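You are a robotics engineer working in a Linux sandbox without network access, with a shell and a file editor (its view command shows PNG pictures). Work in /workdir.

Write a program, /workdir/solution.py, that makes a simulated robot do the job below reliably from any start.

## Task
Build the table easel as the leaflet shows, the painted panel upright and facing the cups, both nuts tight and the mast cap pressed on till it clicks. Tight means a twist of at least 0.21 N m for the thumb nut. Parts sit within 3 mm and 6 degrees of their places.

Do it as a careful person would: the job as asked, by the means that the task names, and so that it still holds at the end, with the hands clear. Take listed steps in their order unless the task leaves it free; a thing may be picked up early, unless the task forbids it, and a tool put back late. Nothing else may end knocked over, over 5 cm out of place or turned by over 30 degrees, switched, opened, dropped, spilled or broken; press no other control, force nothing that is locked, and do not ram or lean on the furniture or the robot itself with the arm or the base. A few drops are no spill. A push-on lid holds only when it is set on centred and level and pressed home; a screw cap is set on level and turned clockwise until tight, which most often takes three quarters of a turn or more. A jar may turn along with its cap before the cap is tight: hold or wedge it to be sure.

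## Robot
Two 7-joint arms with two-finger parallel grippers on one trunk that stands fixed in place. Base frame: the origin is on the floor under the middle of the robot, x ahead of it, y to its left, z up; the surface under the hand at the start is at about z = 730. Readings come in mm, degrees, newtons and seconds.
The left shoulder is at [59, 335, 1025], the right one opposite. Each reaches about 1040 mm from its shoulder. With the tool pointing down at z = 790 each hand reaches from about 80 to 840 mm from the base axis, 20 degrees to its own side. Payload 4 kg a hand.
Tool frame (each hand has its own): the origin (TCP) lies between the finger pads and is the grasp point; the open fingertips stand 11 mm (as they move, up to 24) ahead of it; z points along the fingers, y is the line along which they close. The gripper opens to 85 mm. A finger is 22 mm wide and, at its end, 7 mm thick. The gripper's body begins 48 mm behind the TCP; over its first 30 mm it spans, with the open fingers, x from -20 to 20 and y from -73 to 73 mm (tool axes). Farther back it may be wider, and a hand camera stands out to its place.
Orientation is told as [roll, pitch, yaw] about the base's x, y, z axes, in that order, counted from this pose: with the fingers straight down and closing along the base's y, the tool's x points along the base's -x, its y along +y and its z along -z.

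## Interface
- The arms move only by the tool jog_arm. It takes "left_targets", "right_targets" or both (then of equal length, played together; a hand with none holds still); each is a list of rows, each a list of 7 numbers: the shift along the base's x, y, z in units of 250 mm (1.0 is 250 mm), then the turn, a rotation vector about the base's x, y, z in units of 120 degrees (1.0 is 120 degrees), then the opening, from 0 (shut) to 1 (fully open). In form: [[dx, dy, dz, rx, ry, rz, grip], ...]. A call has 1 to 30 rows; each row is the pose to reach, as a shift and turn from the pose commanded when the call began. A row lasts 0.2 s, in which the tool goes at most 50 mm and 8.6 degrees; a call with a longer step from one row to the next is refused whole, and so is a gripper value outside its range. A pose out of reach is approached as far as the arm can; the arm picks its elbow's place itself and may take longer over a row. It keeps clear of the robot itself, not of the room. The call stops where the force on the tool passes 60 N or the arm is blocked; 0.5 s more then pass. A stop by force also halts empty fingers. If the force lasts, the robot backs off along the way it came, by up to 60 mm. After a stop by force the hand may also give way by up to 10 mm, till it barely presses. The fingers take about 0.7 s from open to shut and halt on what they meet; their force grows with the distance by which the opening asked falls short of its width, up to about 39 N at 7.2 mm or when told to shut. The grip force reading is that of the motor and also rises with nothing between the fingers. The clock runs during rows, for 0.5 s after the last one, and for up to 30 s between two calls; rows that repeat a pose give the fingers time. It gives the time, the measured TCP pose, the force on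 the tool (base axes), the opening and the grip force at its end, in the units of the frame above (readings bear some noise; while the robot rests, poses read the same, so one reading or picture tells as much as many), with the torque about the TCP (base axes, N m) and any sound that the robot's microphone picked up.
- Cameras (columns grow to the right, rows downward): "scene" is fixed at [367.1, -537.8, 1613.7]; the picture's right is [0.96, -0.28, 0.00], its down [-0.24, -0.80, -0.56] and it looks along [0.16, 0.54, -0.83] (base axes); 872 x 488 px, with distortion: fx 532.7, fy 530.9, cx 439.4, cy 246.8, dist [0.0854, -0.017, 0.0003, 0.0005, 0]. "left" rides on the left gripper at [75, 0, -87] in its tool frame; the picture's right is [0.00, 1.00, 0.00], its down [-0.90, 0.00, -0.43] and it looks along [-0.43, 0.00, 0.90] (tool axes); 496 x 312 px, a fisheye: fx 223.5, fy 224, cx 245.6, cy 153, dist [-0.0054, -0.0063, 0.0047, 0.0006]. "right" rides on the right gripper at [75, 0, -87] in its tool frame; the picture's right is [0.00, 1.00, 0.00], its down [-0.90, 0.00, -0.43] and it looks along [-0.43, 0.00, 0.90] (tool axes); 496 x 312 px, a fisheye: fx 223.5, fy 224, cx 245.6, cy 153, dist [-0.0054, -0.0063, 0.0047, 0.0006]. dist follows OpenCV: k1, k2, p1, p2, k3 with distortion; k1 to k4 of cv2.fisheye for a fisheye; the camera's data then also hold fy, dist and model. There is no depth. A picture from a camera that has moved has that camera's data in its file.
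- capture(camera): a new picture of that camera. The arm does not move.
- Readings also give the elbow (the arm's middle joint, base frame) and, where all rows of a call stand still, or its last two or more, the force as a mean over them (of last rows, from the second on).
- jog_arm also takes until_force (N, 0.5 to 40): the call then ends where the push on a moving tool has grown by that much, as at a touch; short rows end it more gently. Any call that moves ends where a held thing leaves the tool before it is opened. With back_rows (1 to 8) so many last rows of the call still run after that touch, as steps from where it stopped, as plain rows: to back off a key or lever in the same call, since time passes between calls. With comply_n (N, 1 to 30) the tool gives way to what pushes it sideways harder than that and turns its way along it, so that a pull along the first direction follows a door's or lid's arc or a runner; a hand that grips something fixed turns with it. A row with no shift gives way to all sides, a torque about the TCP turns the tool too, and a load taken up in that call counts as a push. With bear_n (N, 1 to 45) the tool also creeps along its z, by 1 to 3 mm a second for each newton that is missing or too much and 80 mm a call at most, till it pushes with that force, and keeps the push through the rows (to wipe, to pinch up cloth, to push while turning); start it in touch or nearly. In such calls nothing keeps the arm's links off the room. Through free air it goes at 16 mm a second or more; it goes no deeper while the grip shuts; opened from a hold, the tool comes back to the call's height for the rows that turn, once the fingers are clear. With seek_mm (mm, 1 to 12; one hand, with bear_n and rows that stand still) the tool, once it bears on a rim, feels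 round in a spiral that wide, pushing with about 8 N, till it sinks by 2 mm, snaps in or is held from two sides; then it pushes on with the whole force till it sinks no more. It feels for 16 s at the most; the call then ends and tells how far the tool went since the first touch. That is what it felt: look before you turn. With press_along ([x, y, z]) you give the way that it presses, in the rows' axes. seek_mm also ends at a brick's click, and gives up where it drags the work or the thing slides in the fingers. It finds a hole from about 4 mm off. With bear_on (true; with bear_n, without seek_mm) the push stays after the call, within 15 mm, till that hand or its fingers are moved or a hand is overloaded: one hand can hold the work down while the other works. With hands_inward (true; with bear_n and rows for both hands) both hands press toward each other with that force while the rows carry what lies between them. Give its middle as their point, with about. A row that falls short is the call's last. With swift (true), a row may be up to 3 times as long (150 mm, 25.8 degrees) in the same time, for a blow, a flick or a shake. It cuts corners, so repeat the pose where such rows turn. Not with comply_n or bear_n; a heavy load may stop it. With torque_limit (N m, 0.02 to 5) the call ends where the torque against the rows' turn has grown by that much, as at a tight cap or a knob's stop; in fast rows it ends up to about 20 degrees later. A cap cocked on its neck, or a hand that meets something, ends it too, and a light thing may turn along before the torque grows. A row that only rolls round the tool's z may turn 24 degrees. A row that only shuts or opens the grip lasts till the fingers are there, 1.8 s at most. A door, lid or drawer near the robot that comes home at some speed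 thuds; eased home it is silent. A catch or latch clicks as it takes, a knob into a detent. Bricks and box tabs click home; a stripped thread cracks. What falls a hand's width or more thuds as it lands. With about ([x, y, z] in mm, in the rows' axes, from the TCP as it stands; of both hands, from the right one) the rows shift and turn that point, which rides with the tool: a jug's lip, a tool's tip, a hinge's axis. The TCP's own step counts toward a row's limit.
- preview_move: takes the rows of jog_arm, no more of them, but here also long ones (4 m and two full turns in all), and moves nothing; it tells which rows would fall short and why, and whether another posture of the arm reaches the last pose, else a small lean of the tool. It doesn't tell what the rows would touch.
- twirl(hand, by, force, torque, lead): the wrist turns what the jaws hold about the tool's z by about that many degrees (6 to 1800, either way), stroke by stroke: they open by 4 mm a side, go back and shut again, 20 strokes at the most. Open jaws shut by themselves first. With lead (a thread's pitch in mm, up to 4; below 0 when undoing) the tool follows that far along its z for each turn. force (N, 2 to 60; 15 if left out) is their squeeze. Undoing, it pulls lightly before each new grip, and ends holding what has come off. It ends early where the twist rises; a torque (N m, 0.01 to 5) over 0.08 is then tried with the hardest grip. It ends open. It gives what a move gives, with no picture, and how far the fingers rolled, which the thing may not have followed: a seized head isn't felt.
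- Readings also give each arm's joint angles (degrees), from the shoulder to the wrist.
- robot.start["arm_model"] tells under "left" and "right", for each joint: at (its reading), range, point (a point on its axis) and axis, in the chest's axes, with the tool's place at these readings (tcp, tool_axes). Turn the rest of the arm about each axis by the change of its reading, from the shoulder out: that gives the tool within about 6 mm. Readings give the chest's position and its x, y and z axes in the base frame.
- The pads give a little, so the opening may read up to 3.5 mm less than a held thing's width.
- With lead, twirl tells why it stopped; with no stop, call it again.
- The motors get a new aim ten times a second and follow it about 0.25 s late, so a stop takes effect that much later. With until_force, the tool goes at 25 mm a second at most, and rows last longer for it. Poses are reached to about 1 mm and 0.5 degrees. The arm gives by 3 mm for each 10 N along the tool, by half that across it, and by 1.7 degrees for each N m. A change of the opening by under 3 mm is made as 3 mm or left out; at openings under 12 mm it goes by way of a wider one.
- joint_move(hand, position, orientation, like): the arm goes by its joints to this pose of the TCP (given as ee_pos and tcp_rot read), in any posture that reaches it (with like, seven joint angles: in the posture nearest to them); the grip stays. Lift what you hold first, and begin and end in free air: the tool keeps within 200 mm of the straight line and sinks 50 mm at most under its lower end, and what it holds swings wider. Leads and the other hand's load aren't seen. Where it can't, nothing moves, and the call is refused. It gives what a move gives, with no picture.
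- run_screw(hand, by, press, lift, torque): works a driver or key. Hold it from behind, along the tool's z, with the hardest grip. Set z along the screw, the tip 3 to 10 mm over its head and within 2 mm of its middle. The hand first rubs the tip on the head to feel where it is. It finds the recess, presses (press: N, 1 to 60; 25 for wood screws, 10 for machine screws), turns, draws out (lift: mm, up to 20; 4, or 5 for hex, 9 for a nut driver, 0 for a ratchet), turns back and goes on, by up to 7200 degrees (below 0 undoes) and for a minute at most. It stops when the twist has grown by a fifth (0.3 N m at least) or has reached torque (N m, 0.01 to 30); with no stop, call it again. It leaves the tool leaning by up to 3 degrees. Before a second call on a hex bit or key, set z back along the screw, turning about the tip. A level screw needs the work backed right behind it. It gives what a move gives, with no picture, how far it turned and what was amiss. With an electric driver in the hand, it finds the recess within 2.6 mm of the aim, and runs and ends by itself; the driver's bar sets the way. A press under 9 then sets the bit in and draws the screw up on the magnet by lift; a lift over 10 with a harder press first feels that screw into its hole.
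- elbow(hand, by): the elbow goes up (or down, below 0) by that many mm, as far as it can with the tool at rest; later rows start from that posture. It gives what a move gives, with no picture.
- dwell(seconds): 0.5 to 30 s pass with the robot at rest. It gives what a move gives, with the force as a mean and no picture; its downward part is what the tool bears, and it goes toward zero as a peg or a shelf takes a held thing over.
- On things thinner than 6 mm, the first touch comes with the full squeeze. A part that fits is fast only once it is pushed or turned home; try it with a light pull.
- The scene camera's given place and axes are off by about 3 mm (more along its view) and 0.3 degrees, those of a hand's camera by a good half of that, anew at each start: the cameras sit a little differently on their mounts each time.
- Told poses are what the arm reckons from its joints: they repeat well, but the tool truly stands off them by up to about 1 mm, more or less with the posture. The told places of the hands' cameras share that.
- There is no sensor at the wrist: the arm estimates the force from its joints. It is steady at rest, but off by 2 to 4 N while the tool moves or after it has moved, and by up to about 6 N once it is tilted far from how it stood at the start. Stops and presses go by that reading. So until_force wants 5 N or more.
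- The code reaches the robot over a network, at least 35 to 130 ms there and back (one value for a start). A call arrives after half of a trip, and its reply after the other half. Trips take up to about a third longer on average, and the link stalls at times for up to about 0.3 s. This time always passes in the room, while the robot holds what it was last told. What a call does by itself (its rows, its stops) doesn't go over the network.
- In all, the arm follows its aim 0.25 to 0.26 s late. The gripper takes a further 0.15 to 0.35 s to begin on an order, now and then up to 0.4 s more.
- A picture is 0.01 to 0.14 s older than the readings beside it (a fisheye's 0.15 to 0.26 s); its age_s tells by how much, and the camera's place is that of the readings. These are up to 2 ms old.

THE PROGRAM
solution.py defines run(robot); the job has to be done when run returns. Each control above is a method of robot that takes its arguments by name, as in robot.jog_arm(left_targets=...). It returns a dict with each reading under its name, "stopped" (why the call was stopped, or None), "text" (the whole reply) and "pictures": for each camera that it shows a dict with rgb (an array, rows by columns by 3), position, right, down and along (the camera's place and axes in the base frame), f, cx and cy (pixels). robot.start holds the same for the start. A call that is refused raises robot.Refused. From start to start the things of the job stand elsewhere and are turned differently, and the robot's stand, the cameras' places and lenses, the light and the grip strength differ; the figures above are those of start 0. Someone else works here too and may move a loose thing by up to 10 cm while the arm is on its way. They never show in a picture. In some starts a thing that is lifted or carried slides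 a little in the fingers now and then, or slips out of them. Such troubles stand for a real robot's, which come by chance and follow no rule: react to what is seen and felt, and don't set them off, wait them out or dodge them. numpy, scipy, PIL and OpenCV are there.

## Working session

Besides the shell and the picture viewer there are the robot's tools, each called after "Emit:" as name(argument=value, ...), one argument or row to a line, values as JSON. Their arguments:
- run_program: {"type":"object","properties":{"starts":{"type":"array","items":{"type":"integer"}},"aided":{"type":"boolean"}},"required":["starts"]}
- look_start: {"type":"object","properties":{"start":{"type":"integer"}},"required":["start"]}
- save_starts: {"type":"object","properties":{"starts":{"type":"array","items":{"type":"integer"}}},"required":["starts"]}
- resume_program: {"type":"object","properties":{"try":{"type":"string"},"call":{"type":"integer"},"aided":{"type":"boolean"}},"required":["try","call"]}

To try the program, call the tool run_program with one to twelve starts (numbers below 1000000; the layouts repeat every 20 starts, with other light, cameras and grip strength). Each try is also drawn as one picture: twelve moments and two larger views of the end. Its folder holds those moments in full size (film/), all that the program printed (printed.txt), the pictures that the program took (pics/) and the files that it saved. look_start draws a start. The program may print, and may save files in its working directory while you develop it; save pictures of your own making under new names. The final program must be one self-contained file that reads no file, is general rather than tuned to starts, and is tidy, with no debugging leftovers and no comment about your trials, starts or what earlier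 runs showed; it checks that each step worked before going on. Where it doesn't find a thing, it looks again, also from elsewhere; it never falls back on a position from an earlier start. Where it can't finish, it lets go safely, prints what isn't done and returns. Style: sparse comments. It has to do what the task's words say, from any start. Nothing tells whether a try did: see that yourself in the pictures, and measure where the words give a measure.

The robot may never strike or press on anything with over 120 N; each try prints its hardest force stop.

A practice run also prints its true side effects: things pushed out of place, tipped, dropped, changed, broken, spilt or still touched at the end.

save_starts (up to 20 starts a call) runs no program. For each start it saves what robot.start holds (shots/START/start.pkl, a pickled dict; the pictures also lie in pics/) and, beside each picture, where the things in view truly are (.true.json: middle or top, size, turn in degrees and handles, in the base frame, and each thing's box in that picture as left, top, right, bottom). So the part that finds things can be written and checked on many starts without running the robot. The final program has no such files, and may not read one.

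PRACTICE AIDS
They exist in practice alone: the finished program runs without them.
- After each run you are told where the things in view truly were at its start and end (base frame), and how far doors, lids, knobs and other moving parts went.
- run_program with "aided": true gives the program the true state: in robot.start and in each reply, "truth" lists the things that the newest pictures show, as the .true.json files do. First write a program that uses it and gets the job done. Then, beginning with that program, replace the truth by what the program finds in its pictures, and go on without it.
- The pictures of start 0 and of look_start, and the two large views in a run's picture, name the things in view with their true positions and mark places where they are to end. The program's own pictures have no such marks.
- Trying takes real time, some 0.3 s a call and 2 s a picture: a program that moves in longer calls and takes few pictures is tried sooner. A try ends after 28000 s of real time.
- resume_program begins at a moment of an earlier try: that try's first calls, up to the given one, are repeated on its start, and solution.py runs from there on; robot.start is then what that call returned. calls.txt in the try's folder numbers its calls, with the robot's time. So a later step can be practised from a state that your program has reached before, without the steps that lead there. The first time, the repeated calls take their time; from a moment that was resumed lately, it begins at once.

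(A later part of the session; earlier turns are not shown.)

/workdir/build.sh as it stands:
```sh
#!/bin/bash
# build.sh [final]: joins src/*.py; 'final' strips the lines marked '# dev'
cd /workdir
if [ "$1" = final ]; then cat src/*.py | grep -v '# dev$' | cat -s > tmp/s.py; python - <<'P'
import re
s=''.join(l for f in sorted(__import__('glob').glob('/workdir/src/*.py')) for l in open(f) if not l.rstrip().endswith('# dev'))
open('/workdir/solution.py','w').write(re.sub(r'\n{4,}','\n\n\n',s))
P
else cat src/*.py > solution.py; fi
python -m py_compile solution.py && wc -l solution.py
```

```bash
cd /workdir && ./build.sh && cat devrun.py anom.sh lg.sh && free -m && df -h /workdir | tail -1
```

```text
2347 solution.py
# exec'd at the beginning of run() in dev builds: state dumps, tracebacks
import pickle as _pk, traceback as _tb, time as _tm, resource as _rs
_START={485.8:0,510.0:1,478.2:2,537.3:3,444.1:4,489.9:5,482.6:6,493.1:7,509.9:8,453.8:9,454.6:10,449.4:11,433.2:12,487.6:13,523.0:14,486.1:15,501.3:16,517.5:18,483.2:19}
def _dump(b,tag):
    st=dict(t=b.reply['t'],things=[(t.kind,t.T,t.checked,t.fallen) for t in b.things],fitted={k:b.things.index(t) for k,t in b.fitted.items() if t in b.things},
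        arms=[(a.aim,a.grip,a.mount.error,a.mount.grey,a.mount.patch) for a in b.arms],shots=getattr(b,'shots',-1))
    with open('states.pkl','ab') as f: _pk.dump((tag,st),f)
def _load(b,path,tag):
    with open(path,'rb') as f:
        while True:
            k,st=_pk.load(f)
            if k==tag: break
    b.things=[]
    for kind,T,c,fa in st['things']:
        t=Thing(kind,T); t.checked,t.fallen=c,fa; b.things.append(t)
    b.fitted={k:b.things[i] for k,i in st['fitted'].items()}; b.mat,b.base=b.things[:2]
    for a,(aim,g,e,grey,patch) in zip(b.arms,st['arms']): a.aim,a.grip,a.mount.error,a.mount.grey,a.mount.patch=aim,g,e,grey,patch
    b.shots=st['shots']
_fit0=Builder.fit
def _fit(s,step):
    _dump(s,step); log('== %s t=%.1f cpu=%.0f mem=%d'%(step,s.reply['t'],_tm.process_time(),_rs.getrusage(0).ru_maxrss/1024)); return _fit0(s,step)
Builder.fit=_fit
_build0=Builder.build
def _build(s):
    try: return _build0(s)
    except Failed: raise
    except Exception: log(_tb.format_exc()); raise Failed('crash')
Builder.build=_build
#!/bin/bash
# anom.sh RUN_start* : anomalies per step
for d in "$@"; do echo "## $d"; awk '/^==/{s=$2 $3; next} /moved|not there|misfit|again|STOP|blocked|caught|recover|restage|no easel|home True|shown|pressed|heard|END|Error|slip/ && !/torque grew/ && !/heard.*snap/{ if (s!=p) printf "\n%s ", s; p=s; gsub(/ +/," "); printf "|%s", substr($0,1,W)} END{print ""}' W=${W:-64} runs/$d/log.txt; done
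#!/bin/bash
# lg.sh RUN [from-pattern]: compact log
awk -v p="${2:-==}" 'index($0,p){on=1} on' runs/$1/log.txt | grep -v 'every row is in reach' | cut -c1-${3:-230}
               total        used        free      shared  buff/cache   available
Mem:            3984         330        3413          13         465        3654
Swap:              0           0           0
/dev/vda        252G  2.4G   79G   3% /
```

Emit:
run_program(
  starts=[0,1,2,3,8,9,14,16],
  aided=true,
)

```text
start 0: the program ran to its end; ended at 1125 s after 686 calls; force stops 0; side effects: none; picture: runs/020_start0/film.png
truly, at the start (base frame, mm): easel upright middle [602.0, 240.0, 752.0], turned -90.0 degrees; thick washer middle [465.0, -135.0, 752.0], turned -90.0 degrees; white water cup middle [576.0, -297.0, 759.0], turned 78.0 degrees; easel upright middle [602.0, 296.0, 752.0], turned -90.0 degrees; thick washer middle [465.0, -185.0, 752.0], turned -90.0 degrees; white water cup middle [789.0, -235.0, 747.0], turned -93.0 degrees; dark peg middle [553.0, -125.0, 750.0], turned -90.0 degrees; dark peg middle [553.0, -177.0, 750.0], turned -90.0 degrees; dark peg middle [537.0, -229.0, 750.0], turned -90.0 degrees; grooved ledge middle [474.0, 84.0, 757.0], turned -78.0 degrees; easel cross rail middle [590.0, 360.0, 753.0], turned 0.0 degrees; short mast middle [512.0, 427.0, 749.0], turned -90.0 degrees; painted panel middle [699.0, -245.0, 817.0], turned -90.0 degrees; panel clamp middle [618.0, 427.0, 753.0], turned -90.0 degrees; thumb nut middle [415.0, -255.0, 740.0], turned -131.0 degrees; thumb nut middle [510.0, -333.0, 749.0], turned 132.0 degrees
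truly, at the end (base frame, mm): easel upright middle [660.0, -35.0, 850.0], turned -93.0 degrees; thick washer middle [659.0, -35.0, 938.0], turned -81.0 degrees; white water cup middle [580.0, 19.0, 777.0], turned 93.0 degrees; easel upright middle [660.0, 145.0, 850.0], turned -93.0 degrees; thick washer middle [660.0, 145.0, 938.0], turned -95.0 degrees; white water cup middle [580.0, 91.0, 777.0], turned -81.0 degrees; dark peg middle [665.0, 55.0, 927.0], turned -92.0 degrees; grooved ledge middle [653.0, 55.0, 818.0], turned -90.0 degrees; easel cross rail middle [659.0, 54.0, 925.0], turned -90.0 degrees; short mast middle [659.0, 54.0, 958.0], turned -90.0 degrees; painted panel middle [636.0, 55.0, 888.0], turned -90.0 degrees; panel clamp middle [647.0, 54.0, 964.0], turned -90.0 degrees; thumb nut middle [660.0, 145.0, 947.0], turned -155.0 degrees; thumb nut middle [660.0, -35.0, 947.0], turned 130.0 degrees; mast cap middle [660.0, 54.0, 1003.0], turned -39.0 degrees

start 1: the program ran to its end; ended at 1076 s after 631 calls; force stops 0; side effects: none; picture: runs/020_start1/film.png
truly, at the start (base frame, mm): easel upright middle [552.0, 240.0, 752.0], turned -90.0 degrees; thick washer middle [415.0, -135.0, 752.0], turned -90.0 degrees; white water cup middle [559.0, -340.0, 759.0], turned 136.0 degrees; easel upright middle [552.0, 296.0, 752.0], turned -90.0 degrees; thick washer middle [415.0, -185.0, 752.0], turned -90.0 degrees; white water cup middle [651.0, -141.0, 759.0], turned 17.0 degrees; dark peg middle [503.0, -125.0, 750.0], turned -90.0 degrees; dark peg middle [503.0, -177.0, 750.0], turned -90.0 degrees; dark peg middle [487.0, -229.0, 750.0], turned -90.0 degrees; grooved ledge middle [425.0, 55.0, 757.0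], turned -90.0 degrees; easel cross rail middle [540.0, 360.0, 753.0], turned 0.0 degrees; short mast middle [462.0, 427.0, 749.0], turned -90.0 degrees; painted panel middle [648.0, -245.0, 817.0], turned -90.0 degrees; panel clamp middle [612.0, 495.0, 746.0], turned 111.0 degrees; thumb nut middle [454.0, -384.0, 742.0], turned -116.0 degrees; thumb nut middle [505.0, -270.0, 749.0], turned -13.0 degrees
truly, at the end (base frame, mm): easel upright middle [610.0, -35.0, 850.0], turned -92.0 degrees; white water cup middle [531.0, 91.0, 777.0], turned 173.0 degrees; easel upright middle [609.0, 145.0, 850.0], turned -92.0 degrees; thick washer middle [609.0, 145.0, 938.0], turned -65.0 degrees; white water cup middle [530.0, 18.0, 777.0], turned 17.0 degrees; dark peg middle [616.0, 55.0, 927.0], turned -92.0 degrees; grooved ledge middle [603.0, 55.0, 818.0], turned -90.0 degrees; easel cross rail middle [609.0, 55.0, 925.0], turned -89.0 degrees; short mast middle [610.0, 54.0, 958.0], turned -89.0 degrees; painted panel middle [586.0, 56.0, 888.0], turned -90.0 degrees; panel clamp middle [597.0, 54.0, 964.0], turned -89.0 degrees; thumb nut middle [609.0, 145.0, 947.0], turned 2.0 degrees; thumb nut middle [610.0, -35.0, 947.0], turned -6.0 degrees; mast cap middle [610.0, 54.0, 1003.0], turned -139.0 degrees

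start 2: the program ran to its end; ended at 981 s after 564 calls; force stops 0; side effects: none; picture: runs/020_start2/film.png
truly, at the start (base frame, mm): easel upright middle [552.0, 340.0, 752.0], turned -90.0 degrees; thick washer middle [415.0, -35.0, 752.0], turned -90.0 degrees; white water cup middle [443.0, -240.0, 759.0], turned -175.0 degrees; easel upright middle [552.0, 396.0, 752.0], turned -90.0 degrees; thick washer middle [415.0, -85.0, 752.0], turned -90.0 degrees; white water cup middle [745.0, 255.0, 749.0], turned -94.0 degrees; dark peg middle [503.0, -25.0, 750.0], turned -90.0 degrees; dark peg middle [503.0, -77.0, 750.0], turned -90.0 degrees; dark peg middle [487.0, -129.0, 750.0], turned -90.0 degrees; grooved ledge middle [425.0, 155.0, 757.0], turned -90.0 degrees; easel cross rail middle [466.0, 600.0, 746.0], turned 0.0 degrees; short mast middle [462.0, 527.0, 749.0], turned -90.0 degrees; painted panel middle [648.0, -145.0, 817.0], turned -90.0 degrees; panel clamp middle [558.0, 497.0, 753.0], turned -38.0 degrees; thumb nut middle [547.0, -150.0, 749.0], turned 75.0 degrees; thumb nut middle [384.0, -209.0, 749.0], turned 111.0 degrees
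truly, at the end (base frame, mm): easel upright middle [610.0, 65.0, 850.0], turned -93.0 degrees; thick washer middle [610.0, 65.0, 938.0], turned -91.0 degrees; white water cup middle [443.0, -240.0, 759.0], turned -175.0 degrees; easel upright middle [610.0, 245.0, 850.0], turned -93.0 degrees; white water cup middle [540.0, -236.0, 759.0], turned -175.0 degrees; grooved ledge middle [603.0, 155.0, 818.0], turned -90.0 degrees; easel cross rail middle [609.0, 154.0, 925.0], turned -90.0 degrees; painted panel middle [571.0, -142.0, 756.0], turned -90.0 degrees
Not done: crash; still to fit: panel, clamp, cap, cup

start 3: the program ran to its end; ended at 1053 s after 647 calls; force stops 0; side effects: none; picture: runs/020_start3/film.png
truly, at the start (base frame, mm): easel upright middle [502.0, 340.0, 752.0], turned -90.0 degrees; thick washer middle [365.0, -35.0, 752.0], turned -90.0 degrees; white water cup middle [471.0, -177.0, 759.0], turned 151.0 degrees; easel upright middle [502.0, 396.0, 752.0], turned -90.0 degrees; thick washer middle [365.0, -85.0, 752.0], turned -90.0 degrees; white water cup middle [545.0, -133.0, 759.0], turned 110.0 degrees; dark peg middle [453.0, -25.0, 750.0], turned -90.0 degrees; dark peg middle [453.0, -77.0, 750.0], turned -90.0 degrees; dark peg middle [437.0, -129.0, 750.0], turned -90.0 degrees; grooved ledge middle [375.0, 155.0, 757.0], turned -90.0 degrees; easel cross rail middle [490.0, 460.0, 753.0], turned 0.0 degrees; short mast middle [412.0, 527.0, 749.0], turned -90.0 degrees; painted panel middle [598.0, -145.0, 817.0], turned -90.0 degrees; panel clamp middle [556.0, 603.0, 743.0], turned 11.0 degrees; thumb nut middle [506.0, -236.0, 749.0], turned 113.0 degrees; thumb nut middle [326.0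, -106.0, 749.0], turned 88.0 degrees
truly, at the end (base frame, mm): easel upright middle [561.0, 65.0, 850.0], turned -94.0 degrees; thick washer middle [560.0, 65.0, 938.0], turned -100.0 degrees; white water cup middle [484.0, 193.0, 777.0], turned 165.0 degrees; easel upright middle [565.0, 245.0, 850.0], turned -94.0 degrees; thick washer middle [565.0, 245.0, 938.0], turned -85.0 degrees; white water cup middle [483.0, 121.0, 777.0], turned 123.0 degrees; dark peg middle [569.0, 154.0, 927.0], turned -91.0 degrees; grooved ledge middle [556.0, 155.0, 818.0], turned -91.0 degrees; easel cross rail middle [562.0, 155.0, 925.0], turned -91.0 degrees; short mast middle [562.0, 154.0, 958.0], turned -91.0 degrees; painted panel middle [539.0, 155.0, 888.0], turned -91.0 degrees; panel clamp middle [550.0, 154.0, 964.0], turned -91.0 degrees; thumb nut middle [565.0, 245.0, 947.0], turned 128.0 degrees; thumb nut middle [561.0, 65.0, 947.0], turned 79.0 degrees; mast cap middle [563.0, 154.0, 1003.0], turned -115.0 degrees

start 8: the program ran to its end; ended at 1036 s after 629 calls; force stops 0; side effects: none; picture: runs/020_start8/film.png
truly, at the start (base frame, mm): easel upright middle [502.0, 190.0, 752.0], turned -90.0 degrees; thick washer middle [365.0, -185.0, 752.0], turned -90.0 degrees; white water cup middle [529.0, -286.0, 759.0], turned -130.0 degrees; easel upright middle [502.0, 246.0, 752.0], turned -90.0 degrees; thick washer middle [365.0, -235.0, 752.0], turned -90.0 degrees; white water cup middle [641.0, 8.0, 759.0], turned -177.0 degrees; dark peg middle [453.0, -175.0, 750.0], turned -90.0 degrees; dark peg middle [453.0, -227.0, 750.0], turned -90.0 degrees; dark peg middle [437.0, -279.0, 750.0], turned -90.0 degrees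; grooved ledge middle [361.0, -45.0, 757.0], turned 95.0 degrees; easel cross rail middle [429.0, 324.0, 753.0], turned -6.0 degrees; short mast middle [412.0, 377.0, 749.0], turned -90.0 degrees; painted panel middle [598.0, -295.0, 817.0], turned -90.0 degrees; panel clamp middle [507.0, 442.0, 747.0], turned 61.0 degrees; thumb nut middle [480.0, -349.0, 749.0], turned 179.0 degrees; thumb nut middle [489.0, -416.0, 749.0], turned 137.0 degrees
truly, at the end (base frame, mm): easel upright middle [560.0, -85.0, 850.0], turned -92.0 degrees; white water cup middle [480.0, 41.0, 777.0], turned -115.0 degrees; easel upright middle [560.0, 95.0, 850.0], turned -92.0 degrees; white water cup middle [481.0, -30.0, 777.0], turned -177.0 degrees; dark peg middle [558.0, 95.0, 799.0], turned -90.0 degrees; grooved ledge middle [553.0, 5.0, 818.0], turned -90.0 degrees; easel cross rail middle [560.0, 5.0, 925.0], turned -90.0 degrees; short mast middle [560.0, 5.0, 958.0], turned -89.0 degrees; painted panel middle [538.0, 5.0, 888.0], turned -90.0 degrees; panel clamp middle [548.0, 4.0, 964.0], turned -89.0 degrees; thumb nut middle [560.0, -84.0, 947.0], turned 173.0 degrees; thumb nut middle [560.0, 95.0, 947.0], turned 164.0 degrees; mast cap middle [561.0, 5.0, 1003.0], turned 134.0 degrees

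start 9: the program ran to its end; ended at 1100 s after 630 calls; force stops 0; side effects: none; picture: runs/020_start9/film.png
truly, at the start (base frame, mm): easel upright middle [602.0, 340.0, 752.0], turned -90.0 degrees; thick washer middle [465.0, -35.0, 752.0], turned -90.0 degrees; white water cup middle [619.0, -315.0, 749.0], turned -5.0 degrees; easel upright middle [602.0, 396.0, 752.0], turned -90.0 degrees; thick washer middle [465.0, -85.0, 752.0], turned -90.0 degrees; white water cup middle [780.0, 41.0, 752.0], turned -86.0 degrees; dark peg middle [553.0, -25.0, 750.0], turned -90.0 degrees; dark peg middle [553.0, -77.0, 750.0], turned -90.0 degrees; dark peg middle [537.0, -129.0, 750.0], turned -90.0 degrees; grooved ledge middle [475.0, 155.0, 757.0], turned -90.0 degrees; easel cross rail middle [590.0, 460.0, 753.0], turned 0.0 degrees; short mast middle [512.0, 527.0, 749.0], turned -90.0 degrees; painted panel middle [698.0, -145.0, 817.0], turned -90.0 degrees; panel clamp middle [602.0, 583.0, 747.0], turned -24.0 degrees; thumb nut middle [541.0, -269.0, 749.0], turned 71.0 degrees; thumb nut middle [506.0, -189.0, 749.0], turned -64.0 degrees
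truly, at the end (base frame, mm): easel upright middle [660.0, 65.0, 850.0], turned -92.0 degrees; thick washer middle [660.0, 65.0, 938.0], turned -86.0 degrees; white water cup middle [581.0, 191.0, 777.0], turned 89.0 degrees; easel upright middle [660.0, 245.0, 850.0], turned -92.0 degrees; thick washer middle [660.0, 245.0, 938.0], turned -71.0 degrees; white water cup middle [581.0, 119.0, 777.0], turned -128.0 degrees; dark peg middle [666.0, 154.0, 927.0], turned -89.0 degrees; grooved ledge middle [653.0, 155.0, 818.0], turned -90.0 degrees; easel cross rail middle [659.0, 155.0, 925.0], turned -90.0 degrees; short mast middle [660.0, 155.0, 958.0], turned -90.0 degrees; painted panel middle [636.0, 158.0, 888.0], turned -90.0 degrees; panel clamp middle [648.0, 154.0, 964.0], turned -90.0 degrees; thumb nut middle [660.0, 245.0, 947.0], turned 103.0 degrees; thumb nut middle [660.0, 65.0, 947.0], turned -63.0 degrees; mast cap middle [660.0, 155.0, 1003.0], turned 7.0 degrees

start 14: the program ran to its end; ended at 1295 s after 775 calls; force stops 0; side effects: none; picture: runs/020_start14/film.png
truly, at the start (base frame, mm): easel upright middle [652.0, 190.0, 752.0], turned -90.0 degrees; thick washer middle [515.0, -185.0, 752.0], turned -90.0 degrees; white water cup middle [608.0, -441.0, 753.0], turned 86.0 degrees; easel upright middle [652.0, 246.0, 752.0], turned -90.0 degrees; thick washer middle [515.0, -235.0, 752.0], turned -90.0 degrees; white water cup middle [842.0, -274.0, 747.0], turned 164.0 degrees; dark peg middle [603.0, -175.0, 750.0], turned -90.0 degrees; dark peg middle [603.0, -227.0, 750.0], turned -90.0 degrees; dark peg middle [587.0, -279.0, 750.0], turned -90.0 degrees; grooved ledge middle [485.0, 17.0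, 757.0], turned -92.0 degrees; easel cross rail middle [544.0, 339.0, 753.0], turned 179.0 degrees; short mast middle [562.0, 377.0, 749.0], turned -90.0 degrees; painted panel middle [748.0, -295.0, 817.0], turned -90.0 degrees; panel clamp middle [762.0, 448.0, 743.0], turned -11.0 degrees; thumb nut middle [690.0, -270.0, 749.0], turned 146.0 degrees; thumb nut middle [466.0, -432.0, 740.0], turned 106.0 degrees
truly, at the end (base frame, mm): easel upright middle [674.0, -84.0, 850.0], turned -92.0 degrees; thick washer middle [674.0, -85.0, 938.0], turned -95.0 degrees; white water cup middle [595.0, 42.0, 777.0], turned 116.0 degrees; easel upright middle [674.0, 96.0, 850.0], turned -93.0 degrees; white water cup middle [594.0, -31.0, 777.0], turned 179.0 degrees; dark peg middle [681.0, 5.0, 927.0], turned -92.0 degrees; grooved ledge middle [667.0, 6.0, 818.0], turned -90.0 degrees; easel cross rail middle [674.0, 5.0, 925.0], turned 90.0 degrees; short mast middle [674.0, 5.0, 958.0], turned -90.0 degrees; painted panel middle [651.0, 5.0, 888.0], turned -90.0 degrees; panel clamp middle [662.0, 5.0, 964.0], turned -90.0 degrees; thumb nut middle [674.0, 96.0, 947.0], turned 81.0 degrees; thumb nut middle [674.0, -84.0, 947.0], turned 88.0 degrees; mast cap middle [674.0, 5.0, 1003.0], turned -10.0 degrees

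start 16: the program ran to its end; ended at 988 s after 549 calls; force stops 0; side effects: none; picture: runs/020_start16/film.png
truly, at the start (base frame, mm): easel upright middle [652.0, 290.0, 752.0], turned -90.0 degrees; thick washer middle [515.0, -85.0, 752.0], turned -90.0 degrees; white water cup middle [569.0, -315.0, 759.0], turned 161.0 degrees; easel upright middle [652.0, 346.0, 752.0], turned -90.0 degrees; thick washer middle [515.0, -135.0, 752.0], turned -90.0 degrees; white water cup middle [845.0, -66.0, 749.0], turned -87.0 degrees; dark peg middle [603.0, -75.0, 750.0], turned -90.0 degrees; dark peg middle [603.0, -127.0, 750.0], turned -90.0 degrees; dark peg middle [587.0, -179.0, 750.0], turned -90.0 degrees; grooved ledge middle [498.0, 121.0, 757.0], turned -70.0 degrees; easel cross rail middle [640.0, 410.0, 753.0], turned 0.0 degrees; short mast middle [562.0, 477.0, 749.0], turned -90.0 degrees; painted panel middle [749.0, -195.0, 817.0], turned -90.0 degrees; panel clamp middle [686.0, 491.0, 753.0], turned 83.0 degrees; thumb nut middle [500.0, -179.0, 749.0], turned 31.0 degrees; thumb nut middle [659.0, -238.0, 749.0], turned 131.0 degrees
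truly, at the end (base frame, mm): easel upright middle [687.0, 16.0, 850.0], turned -92.0 degrees; thick washer middle [687.0, 16.0, 938.0], turned -83.0 degrees; white water cup middle [569.0, -315.0, 759.0], turned 161.0 degrees; easel upright middle [687.0, 195.0, 850.0], turned -93.0 degrees; white water cup middle [549.0, -26.0, 761.0], turned -90.0 degrees; dark peg middle [691.0, 106.0, 926.0], turned -90.0 degrees; grooved ledge middle [680.0, 105.0, 818.0], turned -90.0 degrees; easel cross rail middle [686.0, 106.0, 925.0], turned -90.0 degrees; short mast middle [686.0, 106.0, 958.0], turned -90.0 degrees; painted panel middle [746.0, -206.0, 817.0], turned -90.0 degrees; panel clamp middle [686.0, 491.0, 753.0], turned 83.0 degrees; thumb nut middle [687.0, 195.0, 947.0], turned 30.0 degrees; thumb nut middle [687.0, 16.0, 947.0], turned 132.0 degrees; mast cap middle [498.0, 549.0, 741.0], turned -166.0 degrees
Not done: crash; still to fit: panel, clamp, cap, cup
```

```bash
cd /workdir; W=90 ./anom.sh 020_start{0,1,2,3,8,9,14,16}
```

```text
## 020_start0

('upright',-1) | slip? 0.59 0.44 [ 1.4 -0. 0.2 -0.3 0.1 0. ]| moved upright 162 209 374 3 [ 1.4 -0. 0.2 -0.3 0.1 0. ]
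('ledge',0) | slip? 0.78 0.51 [ 0.7 1.2 -2.5 1.7 -0. 0.4]
('rail',0) | home True left 38.3 off [ 0.7 -0.4 0. ] [-0.1 2.2 -0.6] [-0.31 0.06 0.08]
('washer',1) |290 again #[57] washer m0.51 e[-1.5 -0.2 -0.2] t0/0
('peg',0) | moved base 142 530 1546 1 [-2. 0.3 -0. -0. -0. 0.3]
('panel',0) | moved panel 134 227 467 4 [-2.3 -0.6 -0.2 0.1 -1.5 0.1]| moved panel 12 220 456 2 [-3.8 -0.4 -0.1 -0. -3.6 0.3]
('cup',1) | moved cup 75 190 372 8 [ 0.7 3.8 0.2 -0.9 0.4 -0.2]| slip? 0.56 0.14 [-2.7 -1.5 5.7 -1.9 3.2 0. ]| moved cup 56 95 257 11 [-2.7 -1.5 5.7 -1.9 3.2 0. ]| slip? 0.86 0.18 [-2.1 -1.2 1.3 1.6 -2.7 -0. ]| home True left 5.2 off [ 0.8 -0.2 0. ] [ 0.2 0.5 -1.4] [-0.03 0.11 -0.04]| home True left 5.2 off [-0.2 0.5 -0. ] [ 1.3 0.7 -0.4] [-0.12 0.32 -0.04]| home True left 5.0 off [0.2 0.1 0. ] [0.7 0. 0.4] [-0.06 0.25 -0.06]| home True left 4.9 off [1.5 1.3 0. ] [0.4 0. 0.3] [-0.13 0.24 -0.02]| home True left 5.1 off [1.9 0.6 0. ] [-0.4 0. 0.3] [-0.14 0.07 -0.05]| home True left 5.2 off [0.2 1.2 0. ] [ 0.4 -0.8 1.2] [0.04 0.18 0.04]| home True left 5.1 off [ 2.4 -0.5 0. ] [-0.1 -0.7 1.1] [ 0.03 0.14 -0.03]| home True left 4.7 off [0.6 1.5 0. ] [-0.9 0. 0.7] [-0.12 0.05 0.05]| home True left 5.2 off [ 1.3 -0.5 0. ] [-0.4 0.3 0.6] [-0.11 0.05 -0.17]| home True left 5.1 off [1.6 2.2 0. ] [-0.5 0.6 1.2] [-0.24 0.11 -0.08]| home True left 5.2 off [-0.7 -0.6 -0. ] [ 0.6 -0.3 0.4] [-0.03 0.17 -0.05]| home True left 5.1 off [-1.3 0.1 -0. ] [ 0.7 -0.7 0. ] [-0.01 0.32 -0.01]| home True left 4.9 off [1.7 3.7 0. ] [ 0.3 -1. -0.3] [0.22 0.09 0.08]| home True left 5.1 off [-1.3 0.4 -0. ] [ 0.6 -0.9 1.2] [0.08 0.32 0.09]| home True left 4.8 off [2.4 2.3 0. ] [-0.2 -0.8 0.8] [ 0.02 0.07 -0.05]| home True left 5.1 off [ 1.2 -1.7 0. ] [-0.6 0.2 2.6] [-0.07 0.23 -0.05]| home True left 5.3 off [-0.5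 2.4 0. ] [-1. -0.7 0.7] [-0.08 0.05 0.03]| home True left 4.9 off [2.8 0.4 0. ] [-1.2 -1.4 0.5] [ 0.05 -0.01 -0.09]| home True left 5.0 off [ 0.1 -1.7 -0. ] [-2.3 -1.6 0.5] [ 0.05 -0.16 -0.1 ]|misfit| moved clamp 162 222 609 9 [-0. -0.1 -0. -0.1 3. -0.9]|1066 not there #[125] cup m0.23 e[ 4.4 2.9 -9.7] t26/0|1070 recover #[126, 127] cup m0.54 e[ 0. -0.4 -0. ] t0/0| shown washer 30 71|END 1124.6 []
## 020_start1

('ledge',0) | slip? 0.78 0.32 [ 0.7 0.6 -2.2 1.6 0. 0.2]| moved upright 51 72 170 1 [-0.2 -0.9 0. 0.5 -0.1 -0.3]| home True left 89.8 off [1.5 0.9 0. ] [-0.4 -1.8 -1.1] [ 0.19 -0.1 -0.11]
('washer',1) |334 again #[58] washer m0.64 e[-0.5 0.4 -0.1] t0/0
('nut',1) | slip? 0.68 0.31 [ 2.2 1.2 -0.8 -1.2 1.7 0. ]| moved nut 86 121 247 1 [ 2.2 1.2 -0.8 -1.2 1.7 0. ]
('panel',0) | moved panel 69 220 457 5 [-1.7 0.6 -0.1 0.1 -1.4 -0.1]| moved panel 10 176 461 2 [-3.6 -1. -0.1 -0.2 -3.5 0.2]
('clamp',0) |829 recover #[93, 94] clamp m0.73 e[ 0.4 -0.5 -0.7] t17/19
('cup',1) | slip? 0.32 0.38 [ 0.1 0.1 1. -6.4 6.7 0. ]| moved cup 43 87 290 0 [ 0.3 0.2 1.2 -6.5 6.4 0. ]| home True left 3.7 off [1. 0.8 0. ] [-0.2 0.7 0.4] [ 0.01 -0.03 0.2 ]| home True left 4.4 off [0.7 1.8 0. ] [-0.1 0.6 0.4] [ 0.08 -0.03 0.2 ]| slip? 0.23 0.48 [-0.4 -0.3 1.3 -8.4 8.3 0.1]| moved cup 7 76 246 1 [-0.3 -0.3 1.3 -9.1 8.8 0.1]| moved washer -4 11 82 2 [-2.6 0.2 -0.1 0.1 -0. 0. ]| moved clamp 172 255 644 11 [ 0.6 -0.2 0. -0.1 3.3 -0.4]|END 1075.6 []
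## 020_start2
|restage cup left w38 [ 0. 0. 18.] c7.8 (z[ 0.1 0.1 -1. ] x[-1. 0.1 -0.1] s653) (z[ 0.1 -0.| slip? 0.78 0.29 [ 1.5 0.1 0.4 -0. 9.2 -2.4]|98 recover #[18, 19] cup m0.46 e[ 0.4 -0.8 -0. ] t90/90|restage cup right w38 [ 0. 0. 18.] c6.8 (z[ 0.6 -0. -0.8] x[-0.8 0. -0.6] s304) (z[-0.4 0.| slip? 0.50 0.04 [-0.2 0.2 -3.7 -2. -1.2 -0. ]| moved cup -18 61 222 0 [-0.2 0.2 -3.7 -2. -1.2 -0. ]|141 recover #[26, 27, 28] cup m0.45 e[-0. -1.3 -0. ] t0/180|restage cup right w38 [ 0. 0. 18.] c7.5 (z[ 0. 0. -1.] x[-1. -0.3 -0. ] s495) (z[ 0. 0. -1| slip? 0.70 0.61 [ 0.5 -0. -0.9 -0. -0.4 -0. ]
('upright',1) |restage upright left w20 [ 0. 0. 80.] c6.0 (z[-0. 0. -1.] x[-1. -0. 0.] s499) (z[-0. -0. -| shown base 406 1062
('ledge',0) | slip? 0.72 0.47 [ 0.7 0.8 -2.1 1.4 0.1 0.4]
('rail',0) |restage rail left w26 [ 0. 0. 11.] c5.3 (z[-0. -0.3 -1. ] x[-1. 0. -0.] s540) (z[ 0. 0. -1| STOP stopped in row 2 (left hand): the held thing left the tool; the commanded pose is no|384 recover #[72, 73] rail m0.89 e[ 0.7 -0.4 -0. ] t90/90
('peg',0) | STOP stopped in row 2 (left hand): the held thing left the tool; the commanded pose is no
('panel',0) | moved panel 46 126 377 3 [-0.7 -1.3 0.1 -0.3 -1.3 1.5]| STOP stopped in row 2 (left hand): the held thing left the tool; the commanded pose is no| self.recover(thing)| File "solution.py", line 1547, in recover|TypeError: can't multiply sequence by non-int of type 'numpy.bool'|END 981.0 ['crash; still to fit: panel, clamp, cap, cup']
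## 020_start3

('upright',1) |restage upright left w20 [ 0. 0. 80.] c5.9 (z[-0.1 0. -1. ] x[-1. 0. 0.1] s490) (z[-0.1 0.
('peg',1) |misfit
('washer',1) |369 again #[83] washer m0.65 e[ 0.1 -0.5 -0.1] t0/0
('mast',0) | home True left 1.4 off [0.7 0.2 0. ] [ 2.2 -0.7 0. ] [0.14 0.09 0.13]
('panel',0) | moved panel 34 220 454 2 [-1. -0.6 -0.1 0.1 -1.6 0. ]| moved panel -2 204 369 4 [-3.9 -0.7 -0. -0.1 -3.6 0.2]
('cap',0) | slip? 0.92 0.70 [-0.2 0.9 0.1 -3.1 -0.5 0.1]| caught 0.9 [ 2. 1. -0.8]
('cup',-1) | shown base 370 828| home True left 3.6 off [ 0.7 0.6 -0. ] [-0.4 -1.6 -0.2] [ 0.17 -0.04 0.19]
('cup',1) | moved clamp 170 258 634 10 [-0.3 -0.5 -0. 0.3 3.4 0. ]| shown washer 28 63|END 1052.7 []
## 020_start8
|restage cup left w38 [ 0. 0. 18.] c7.3 (z[ 0.1 -0.1 -1. ] x[-0.9 0.5 -0.1] s629) (z[ 0.1 -|73 recover #[17, 18] cup m0.57 e[ 0.3 -0.1 -0.1] t0/0|restage cup left w38 [ 0. 0. 18.] c7.5 (z[-0. -0. -1.] x[-0.9 0.5 -0. ] s358) (z[ 0. -0. -
('ledge',0) | home True left 93.1 off [1.5 0.6 0. ] [-1.5 -0.8 -1.4] [ 0.08 -0.14 0.12]| home True left 93.0 off [1.6 1. 0. ] [-1.6 -0.9 -2.5] [-0.01 -0.15 0.17]| heard thud
('panel',0) | moved panel 80 139 270 0 [-1.9 1.2 -0.1 0. -1.3 0.2]| slip? 0.78 0.61 [ 0.7 -3. -2. -4.2 -0.3 -0.2]| moved panel -14 117 267 1 [-4. -1.5 -0. 0.2 -3.1 0.3]
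('clamp',0) |878 recover #[103, 104] clamp m0.56 e[ 0.3 1.4 -4.2] t26/26|890 recover #[107, 108] clamp m0.58 e[-0.1 0.4 -0.2] t26/26
('cap',0) | slip? 0.75 0.60 [-0.8 0.2 1.4 0.6 2.2 0. ]
('cup',1) | moved clamp 55 134 453 14 [ 3.3 -2.9 0.6 -0.5 2.7 -1.3]| shown peg 2 11| shown washer 38 97| shown clamp 125 417|END 1035.7 []
## 020_start9
|restage cup left w38 [ 0. 0. 25.] c9.2 (z[ 0.1 -0.2 -1. ] x[ 1. -0. 0.1] s726) (z[ 0.5 -0.
('upright',1) | heard thud| STOP stopped in row 5 (left hand): the held thing left the tool; the commanded pose is no|140 recover #[25, 26] upright m0.83 e[ 0.3 -0.6 -0.1] t90/90| slip? 0.25 0.54 [ 1.4 -0.1 -1.2 0. -2.1 0. ]| moved upright 109 196 354 1 [ 1.4 -0.1 -1.2 0. -2.1 0. ]
('peg',-1) | moved peg 44 62 144 0 [ 1.1 -0. 0. -0. -0. -0.6]
('peg',1) | moved peg 26 44 144 0 [ 1.3 -0. 0. -0. -0.1 -0.8]
('ledge',0) | slip? 0.74 0.57 [ 0.6 0.5 -2.1 1.4 -0.1 0.6]
('washer',-1) | slip? 0.89 0.56 [ 2.2 -0.8 -2.4 -0.1 -0.2 -0. ]
('washer',1) | slip? 0.72 0.65 [ 2.5 -0.8 -2.8 -0.1 -0.3 0. ]| slip? 0.80 0.34 [ 2.9 -0.8 -2.7 -0. -0.2 0. ]|362 again #[69] washer m0.27 e[ 0.3 0.5 -0.1] t0/0
('peg',0) | STOP stopped in row 2 (left hand): the held thing left the tool; the commanded pose is no
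('panel',0) | moved panel 33 225 456 1 [-1.8 -1.7 -0.1 0.3 -1.4 0.1]| slip? 0.63 0.45 [-0.4 6. 0.9 8.5 0.2 0.1]| moved panel 125 167 336 2 [-0.6 5.7 0.7 8.2 0.3 0.2]| moved panel 16 208 384 1 [-3. 0.6 0.1 0.1 -2.8 0.2]
('clamp',0) | slip? 0.34 0.57 [ 0.9 -0.3 -1.1 -0.1 -4.7 0.4]| moved clamp 172 269 459 5 [ 0.9 -0.3 -1.1 -0.1 -4.7 0.4]
('cup',1) | moved clamp 144 251 653 13 [ 0.2 -1. 0.1 -0.3 3.7 0. ]| shown mast 67 168|END 1100.4 []
## 020_start14

('upright',-1) |restage upright right w20 [ 0. 0. 80.] c6.7 (z[ 0.5 0. -0.9] x[-0.9 -0. -0.5] s676) (z[ 0.
('upright',1) | home True left 20.0 off [-0.4 -0.1 0. ] [ 0.4 -1.7 -1.6] [-0.06 -0.26 0.05]| home True left 20.9 off [ 1.4 -1.8 0. ] [ 0.2 -2.8 -0.4] [ 0.06 -0.11 0.3 ]| caught 0.0 [ 1. -0.4 -0.5]
('washer',-1) | slip? 0.65 0.44 [ 3.1 0.7 -2.9 0.1 -0.4 -0. ]| moved washer 26 50 179 1 [ 3.1 0.7 -2.9 0.1 -0.4 -0. ]| home True left 9.2 off [-0.1 0.1 -0. ] [ 0.7 -1.1 -0.7] [0. 0.06 0.06]| home True left 9.2 off [ 0.6 1.6 -0. ] [ 0. -1. -1.6] [ 0.07 -0.03 0.07]| home True left 9.0 off [ 0.5 0.8 -0. ] [ 0.4 0.4 -0.7] [-0.24 0.09 0.01]| home True left 8.9 off [ 0.9 -0.4 0. ] [ 1.5 0.4 -0.9] [-0.23 0.29 0.12]| home True left 9.4 off [ 0.1 -0.2 0. ] [ 0.8 0.3 -0.7] [-0.16 0.15 -0.02]| home True left 9.0 off [ 0.5 1.5 -0. ] [ 0.6 1.5 -0.9] [-0.35 0.12 -0.03]| home True left 9.4 off [-0.4 -0.5 0. ] [ 0.2 0.3 -1.3] [-0.07 0.15 0.02]
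('nut',-1) | STOP stopped in row 4 (right hand): the held thing left the tool; the commanded pose is n|451 recover #[71, 72] nut m0.59 e[-0.2 -1.1 -0.1] t180/180|restage nut right w26.7 [0. 0. 8.5] c18.9 (z[ 0.3 0.2 -0.9] x[-0.8 -0.5 -0.4] s492) (z[ 0.| STOP stopped in row 4 (right hand): the held thing left the tool; the commanded pose is n|499 recover #[77, 78] nut m0.54 e[-0.2 -1.3 -0.1] t180/180
('nut',1) |restage nut right w26.7 [0. 0. 8.5] c18.9 (z[ 0.4 -0. -0.9] x[-0.9 0. -0.4] s446) (z[ 0.9 | slip? 0.48 0.46 [ 1.9 1.1 0.4 -1.4 2.8 -0. ]| moved nut 66 101 177 1 [ 1.9 1.1 0.4 -1.4 2.8 -0. ]| moved base 41 220 566 8 [-3.7 0.5 -0. 0. -0. 0.3]| caught -0.5 [ 4.7 1.3 -1.2]
('peg',0) | shown base 536 1677|1007 no easel #[109] base m0.11|misfit| STOP stopped in row 2 (right hand): the held thing left the tool; the commanded pose is n
('panel',0) | moved panel 92 218 453 1 [-0.9 -0.1 -0.1 0.1 -1.5 0.2]| caught -4.0 [ 0.7 1.1 -0.7]| caught -2.9 [-0.5 1.3 -2.2]| moved panel 62 209 446 5 [-3.7 -0. -0. -0. -3.5 0.1]
('clamp',0) |1122 recover #[129, 130] clamp m0.62 e[ 0.8 -1.8 -0.4] t26/25| moved mast 136 169 318 1 [ 1. 0. -0. -0.4 -0.8 -0.7]
('cup',1) | home True left 4.5 off [ 0.5 -0.3 0. ] [ 0.3 1.3 -0.1] [-0.22 0.1 0.01]| moved washer 2 25 102 1 [-2.2 -3.2 -0.3 -0. -0.2 -0. ]| moved clamp 124 182 417 7 [-3.1 0.1 -0.2 1. 2.9 1. ]| shown washer 52 117| shown washer 19 48|END 1294.5 []
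## 020_start16
|restage cup right w38 [ 0. 0. 18.] c7.0 (z[ 0.5 -0. -0.8] x[-0.8 -0.1 -0.5] s674) (z[ 0.5 
('ledge',0) | slip? 0.90 0.76 [ 0.3 0.3 -1.9 1.2 0. 0.2]
('washer',-1) | slip? 0.79 0.16 [ 2. 1.1 -0.8 -0. 0.1 -0. ]| home True left 12.5 off [ 0.1 0.6 -0. ] [-0.3 -0.8 0. ] [ 0.05 -0.03 0.02]| home True left 12.3 off [ 0.1 1.3 -0. ] [-0.3 -0.5 1. ] [ 0.19 -0.04 0.09]| slip? 0.83 0.13 [ 3.4 1.9 -2.1 0.1 -0.1 0. ]| home True left 12.4 off [ 0.1 0.2 -0. ] [-0.7 -0.4 0.6] [ 0.17 -0.06 -0.09]
('washer',1) | slip? 0.89 0.55 [ 2.9 -0.8 -3. -0.1 -0.3 0. ]|389 again #[67] washer m0.25 e[ 0.4 0.6 -0.1] t0/0|392 again #[68] washer m0.81 e[ 0.7 1.1 -0.2] t0/0
('nut',1) | moved upright 4 20 80 2 [-1.6 0.1 -0. -0.1 -1. 0.5]
('mast',0) | slip? 0.23 0.49 [ 2.3 -0.5 -1.8 0.3 1.1 -0.2]| moved mast 169 197 387 18 [ 2.3 -0.5 -1.8 0.3 1.1 -0.2]| home True left 4.8 off [-0.2 0.3 0. ] [ 1.6 0.6 -1. ] [-0.01 0.21 0.02]
('peg',0) |920 recover #[90, 91] peg m0.70 e[-0.4 -0.1 -0.6] t90/90
('panel',0) | moved panel 17 242 368 4 [-3. -0.2 -0.2 0.3 -1.5 0.1]| STOP stopped in row 2 (right hand): the held thing left the tool; the commanded pose is n| self.recover(thing)| File "solution.py", line 1547, in recover|TypeError: can't multiply sequence by non-int of type 'numpy.bool'|END 988.3 ['crash; still to fit: panel, clamp, cap, cup']
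```

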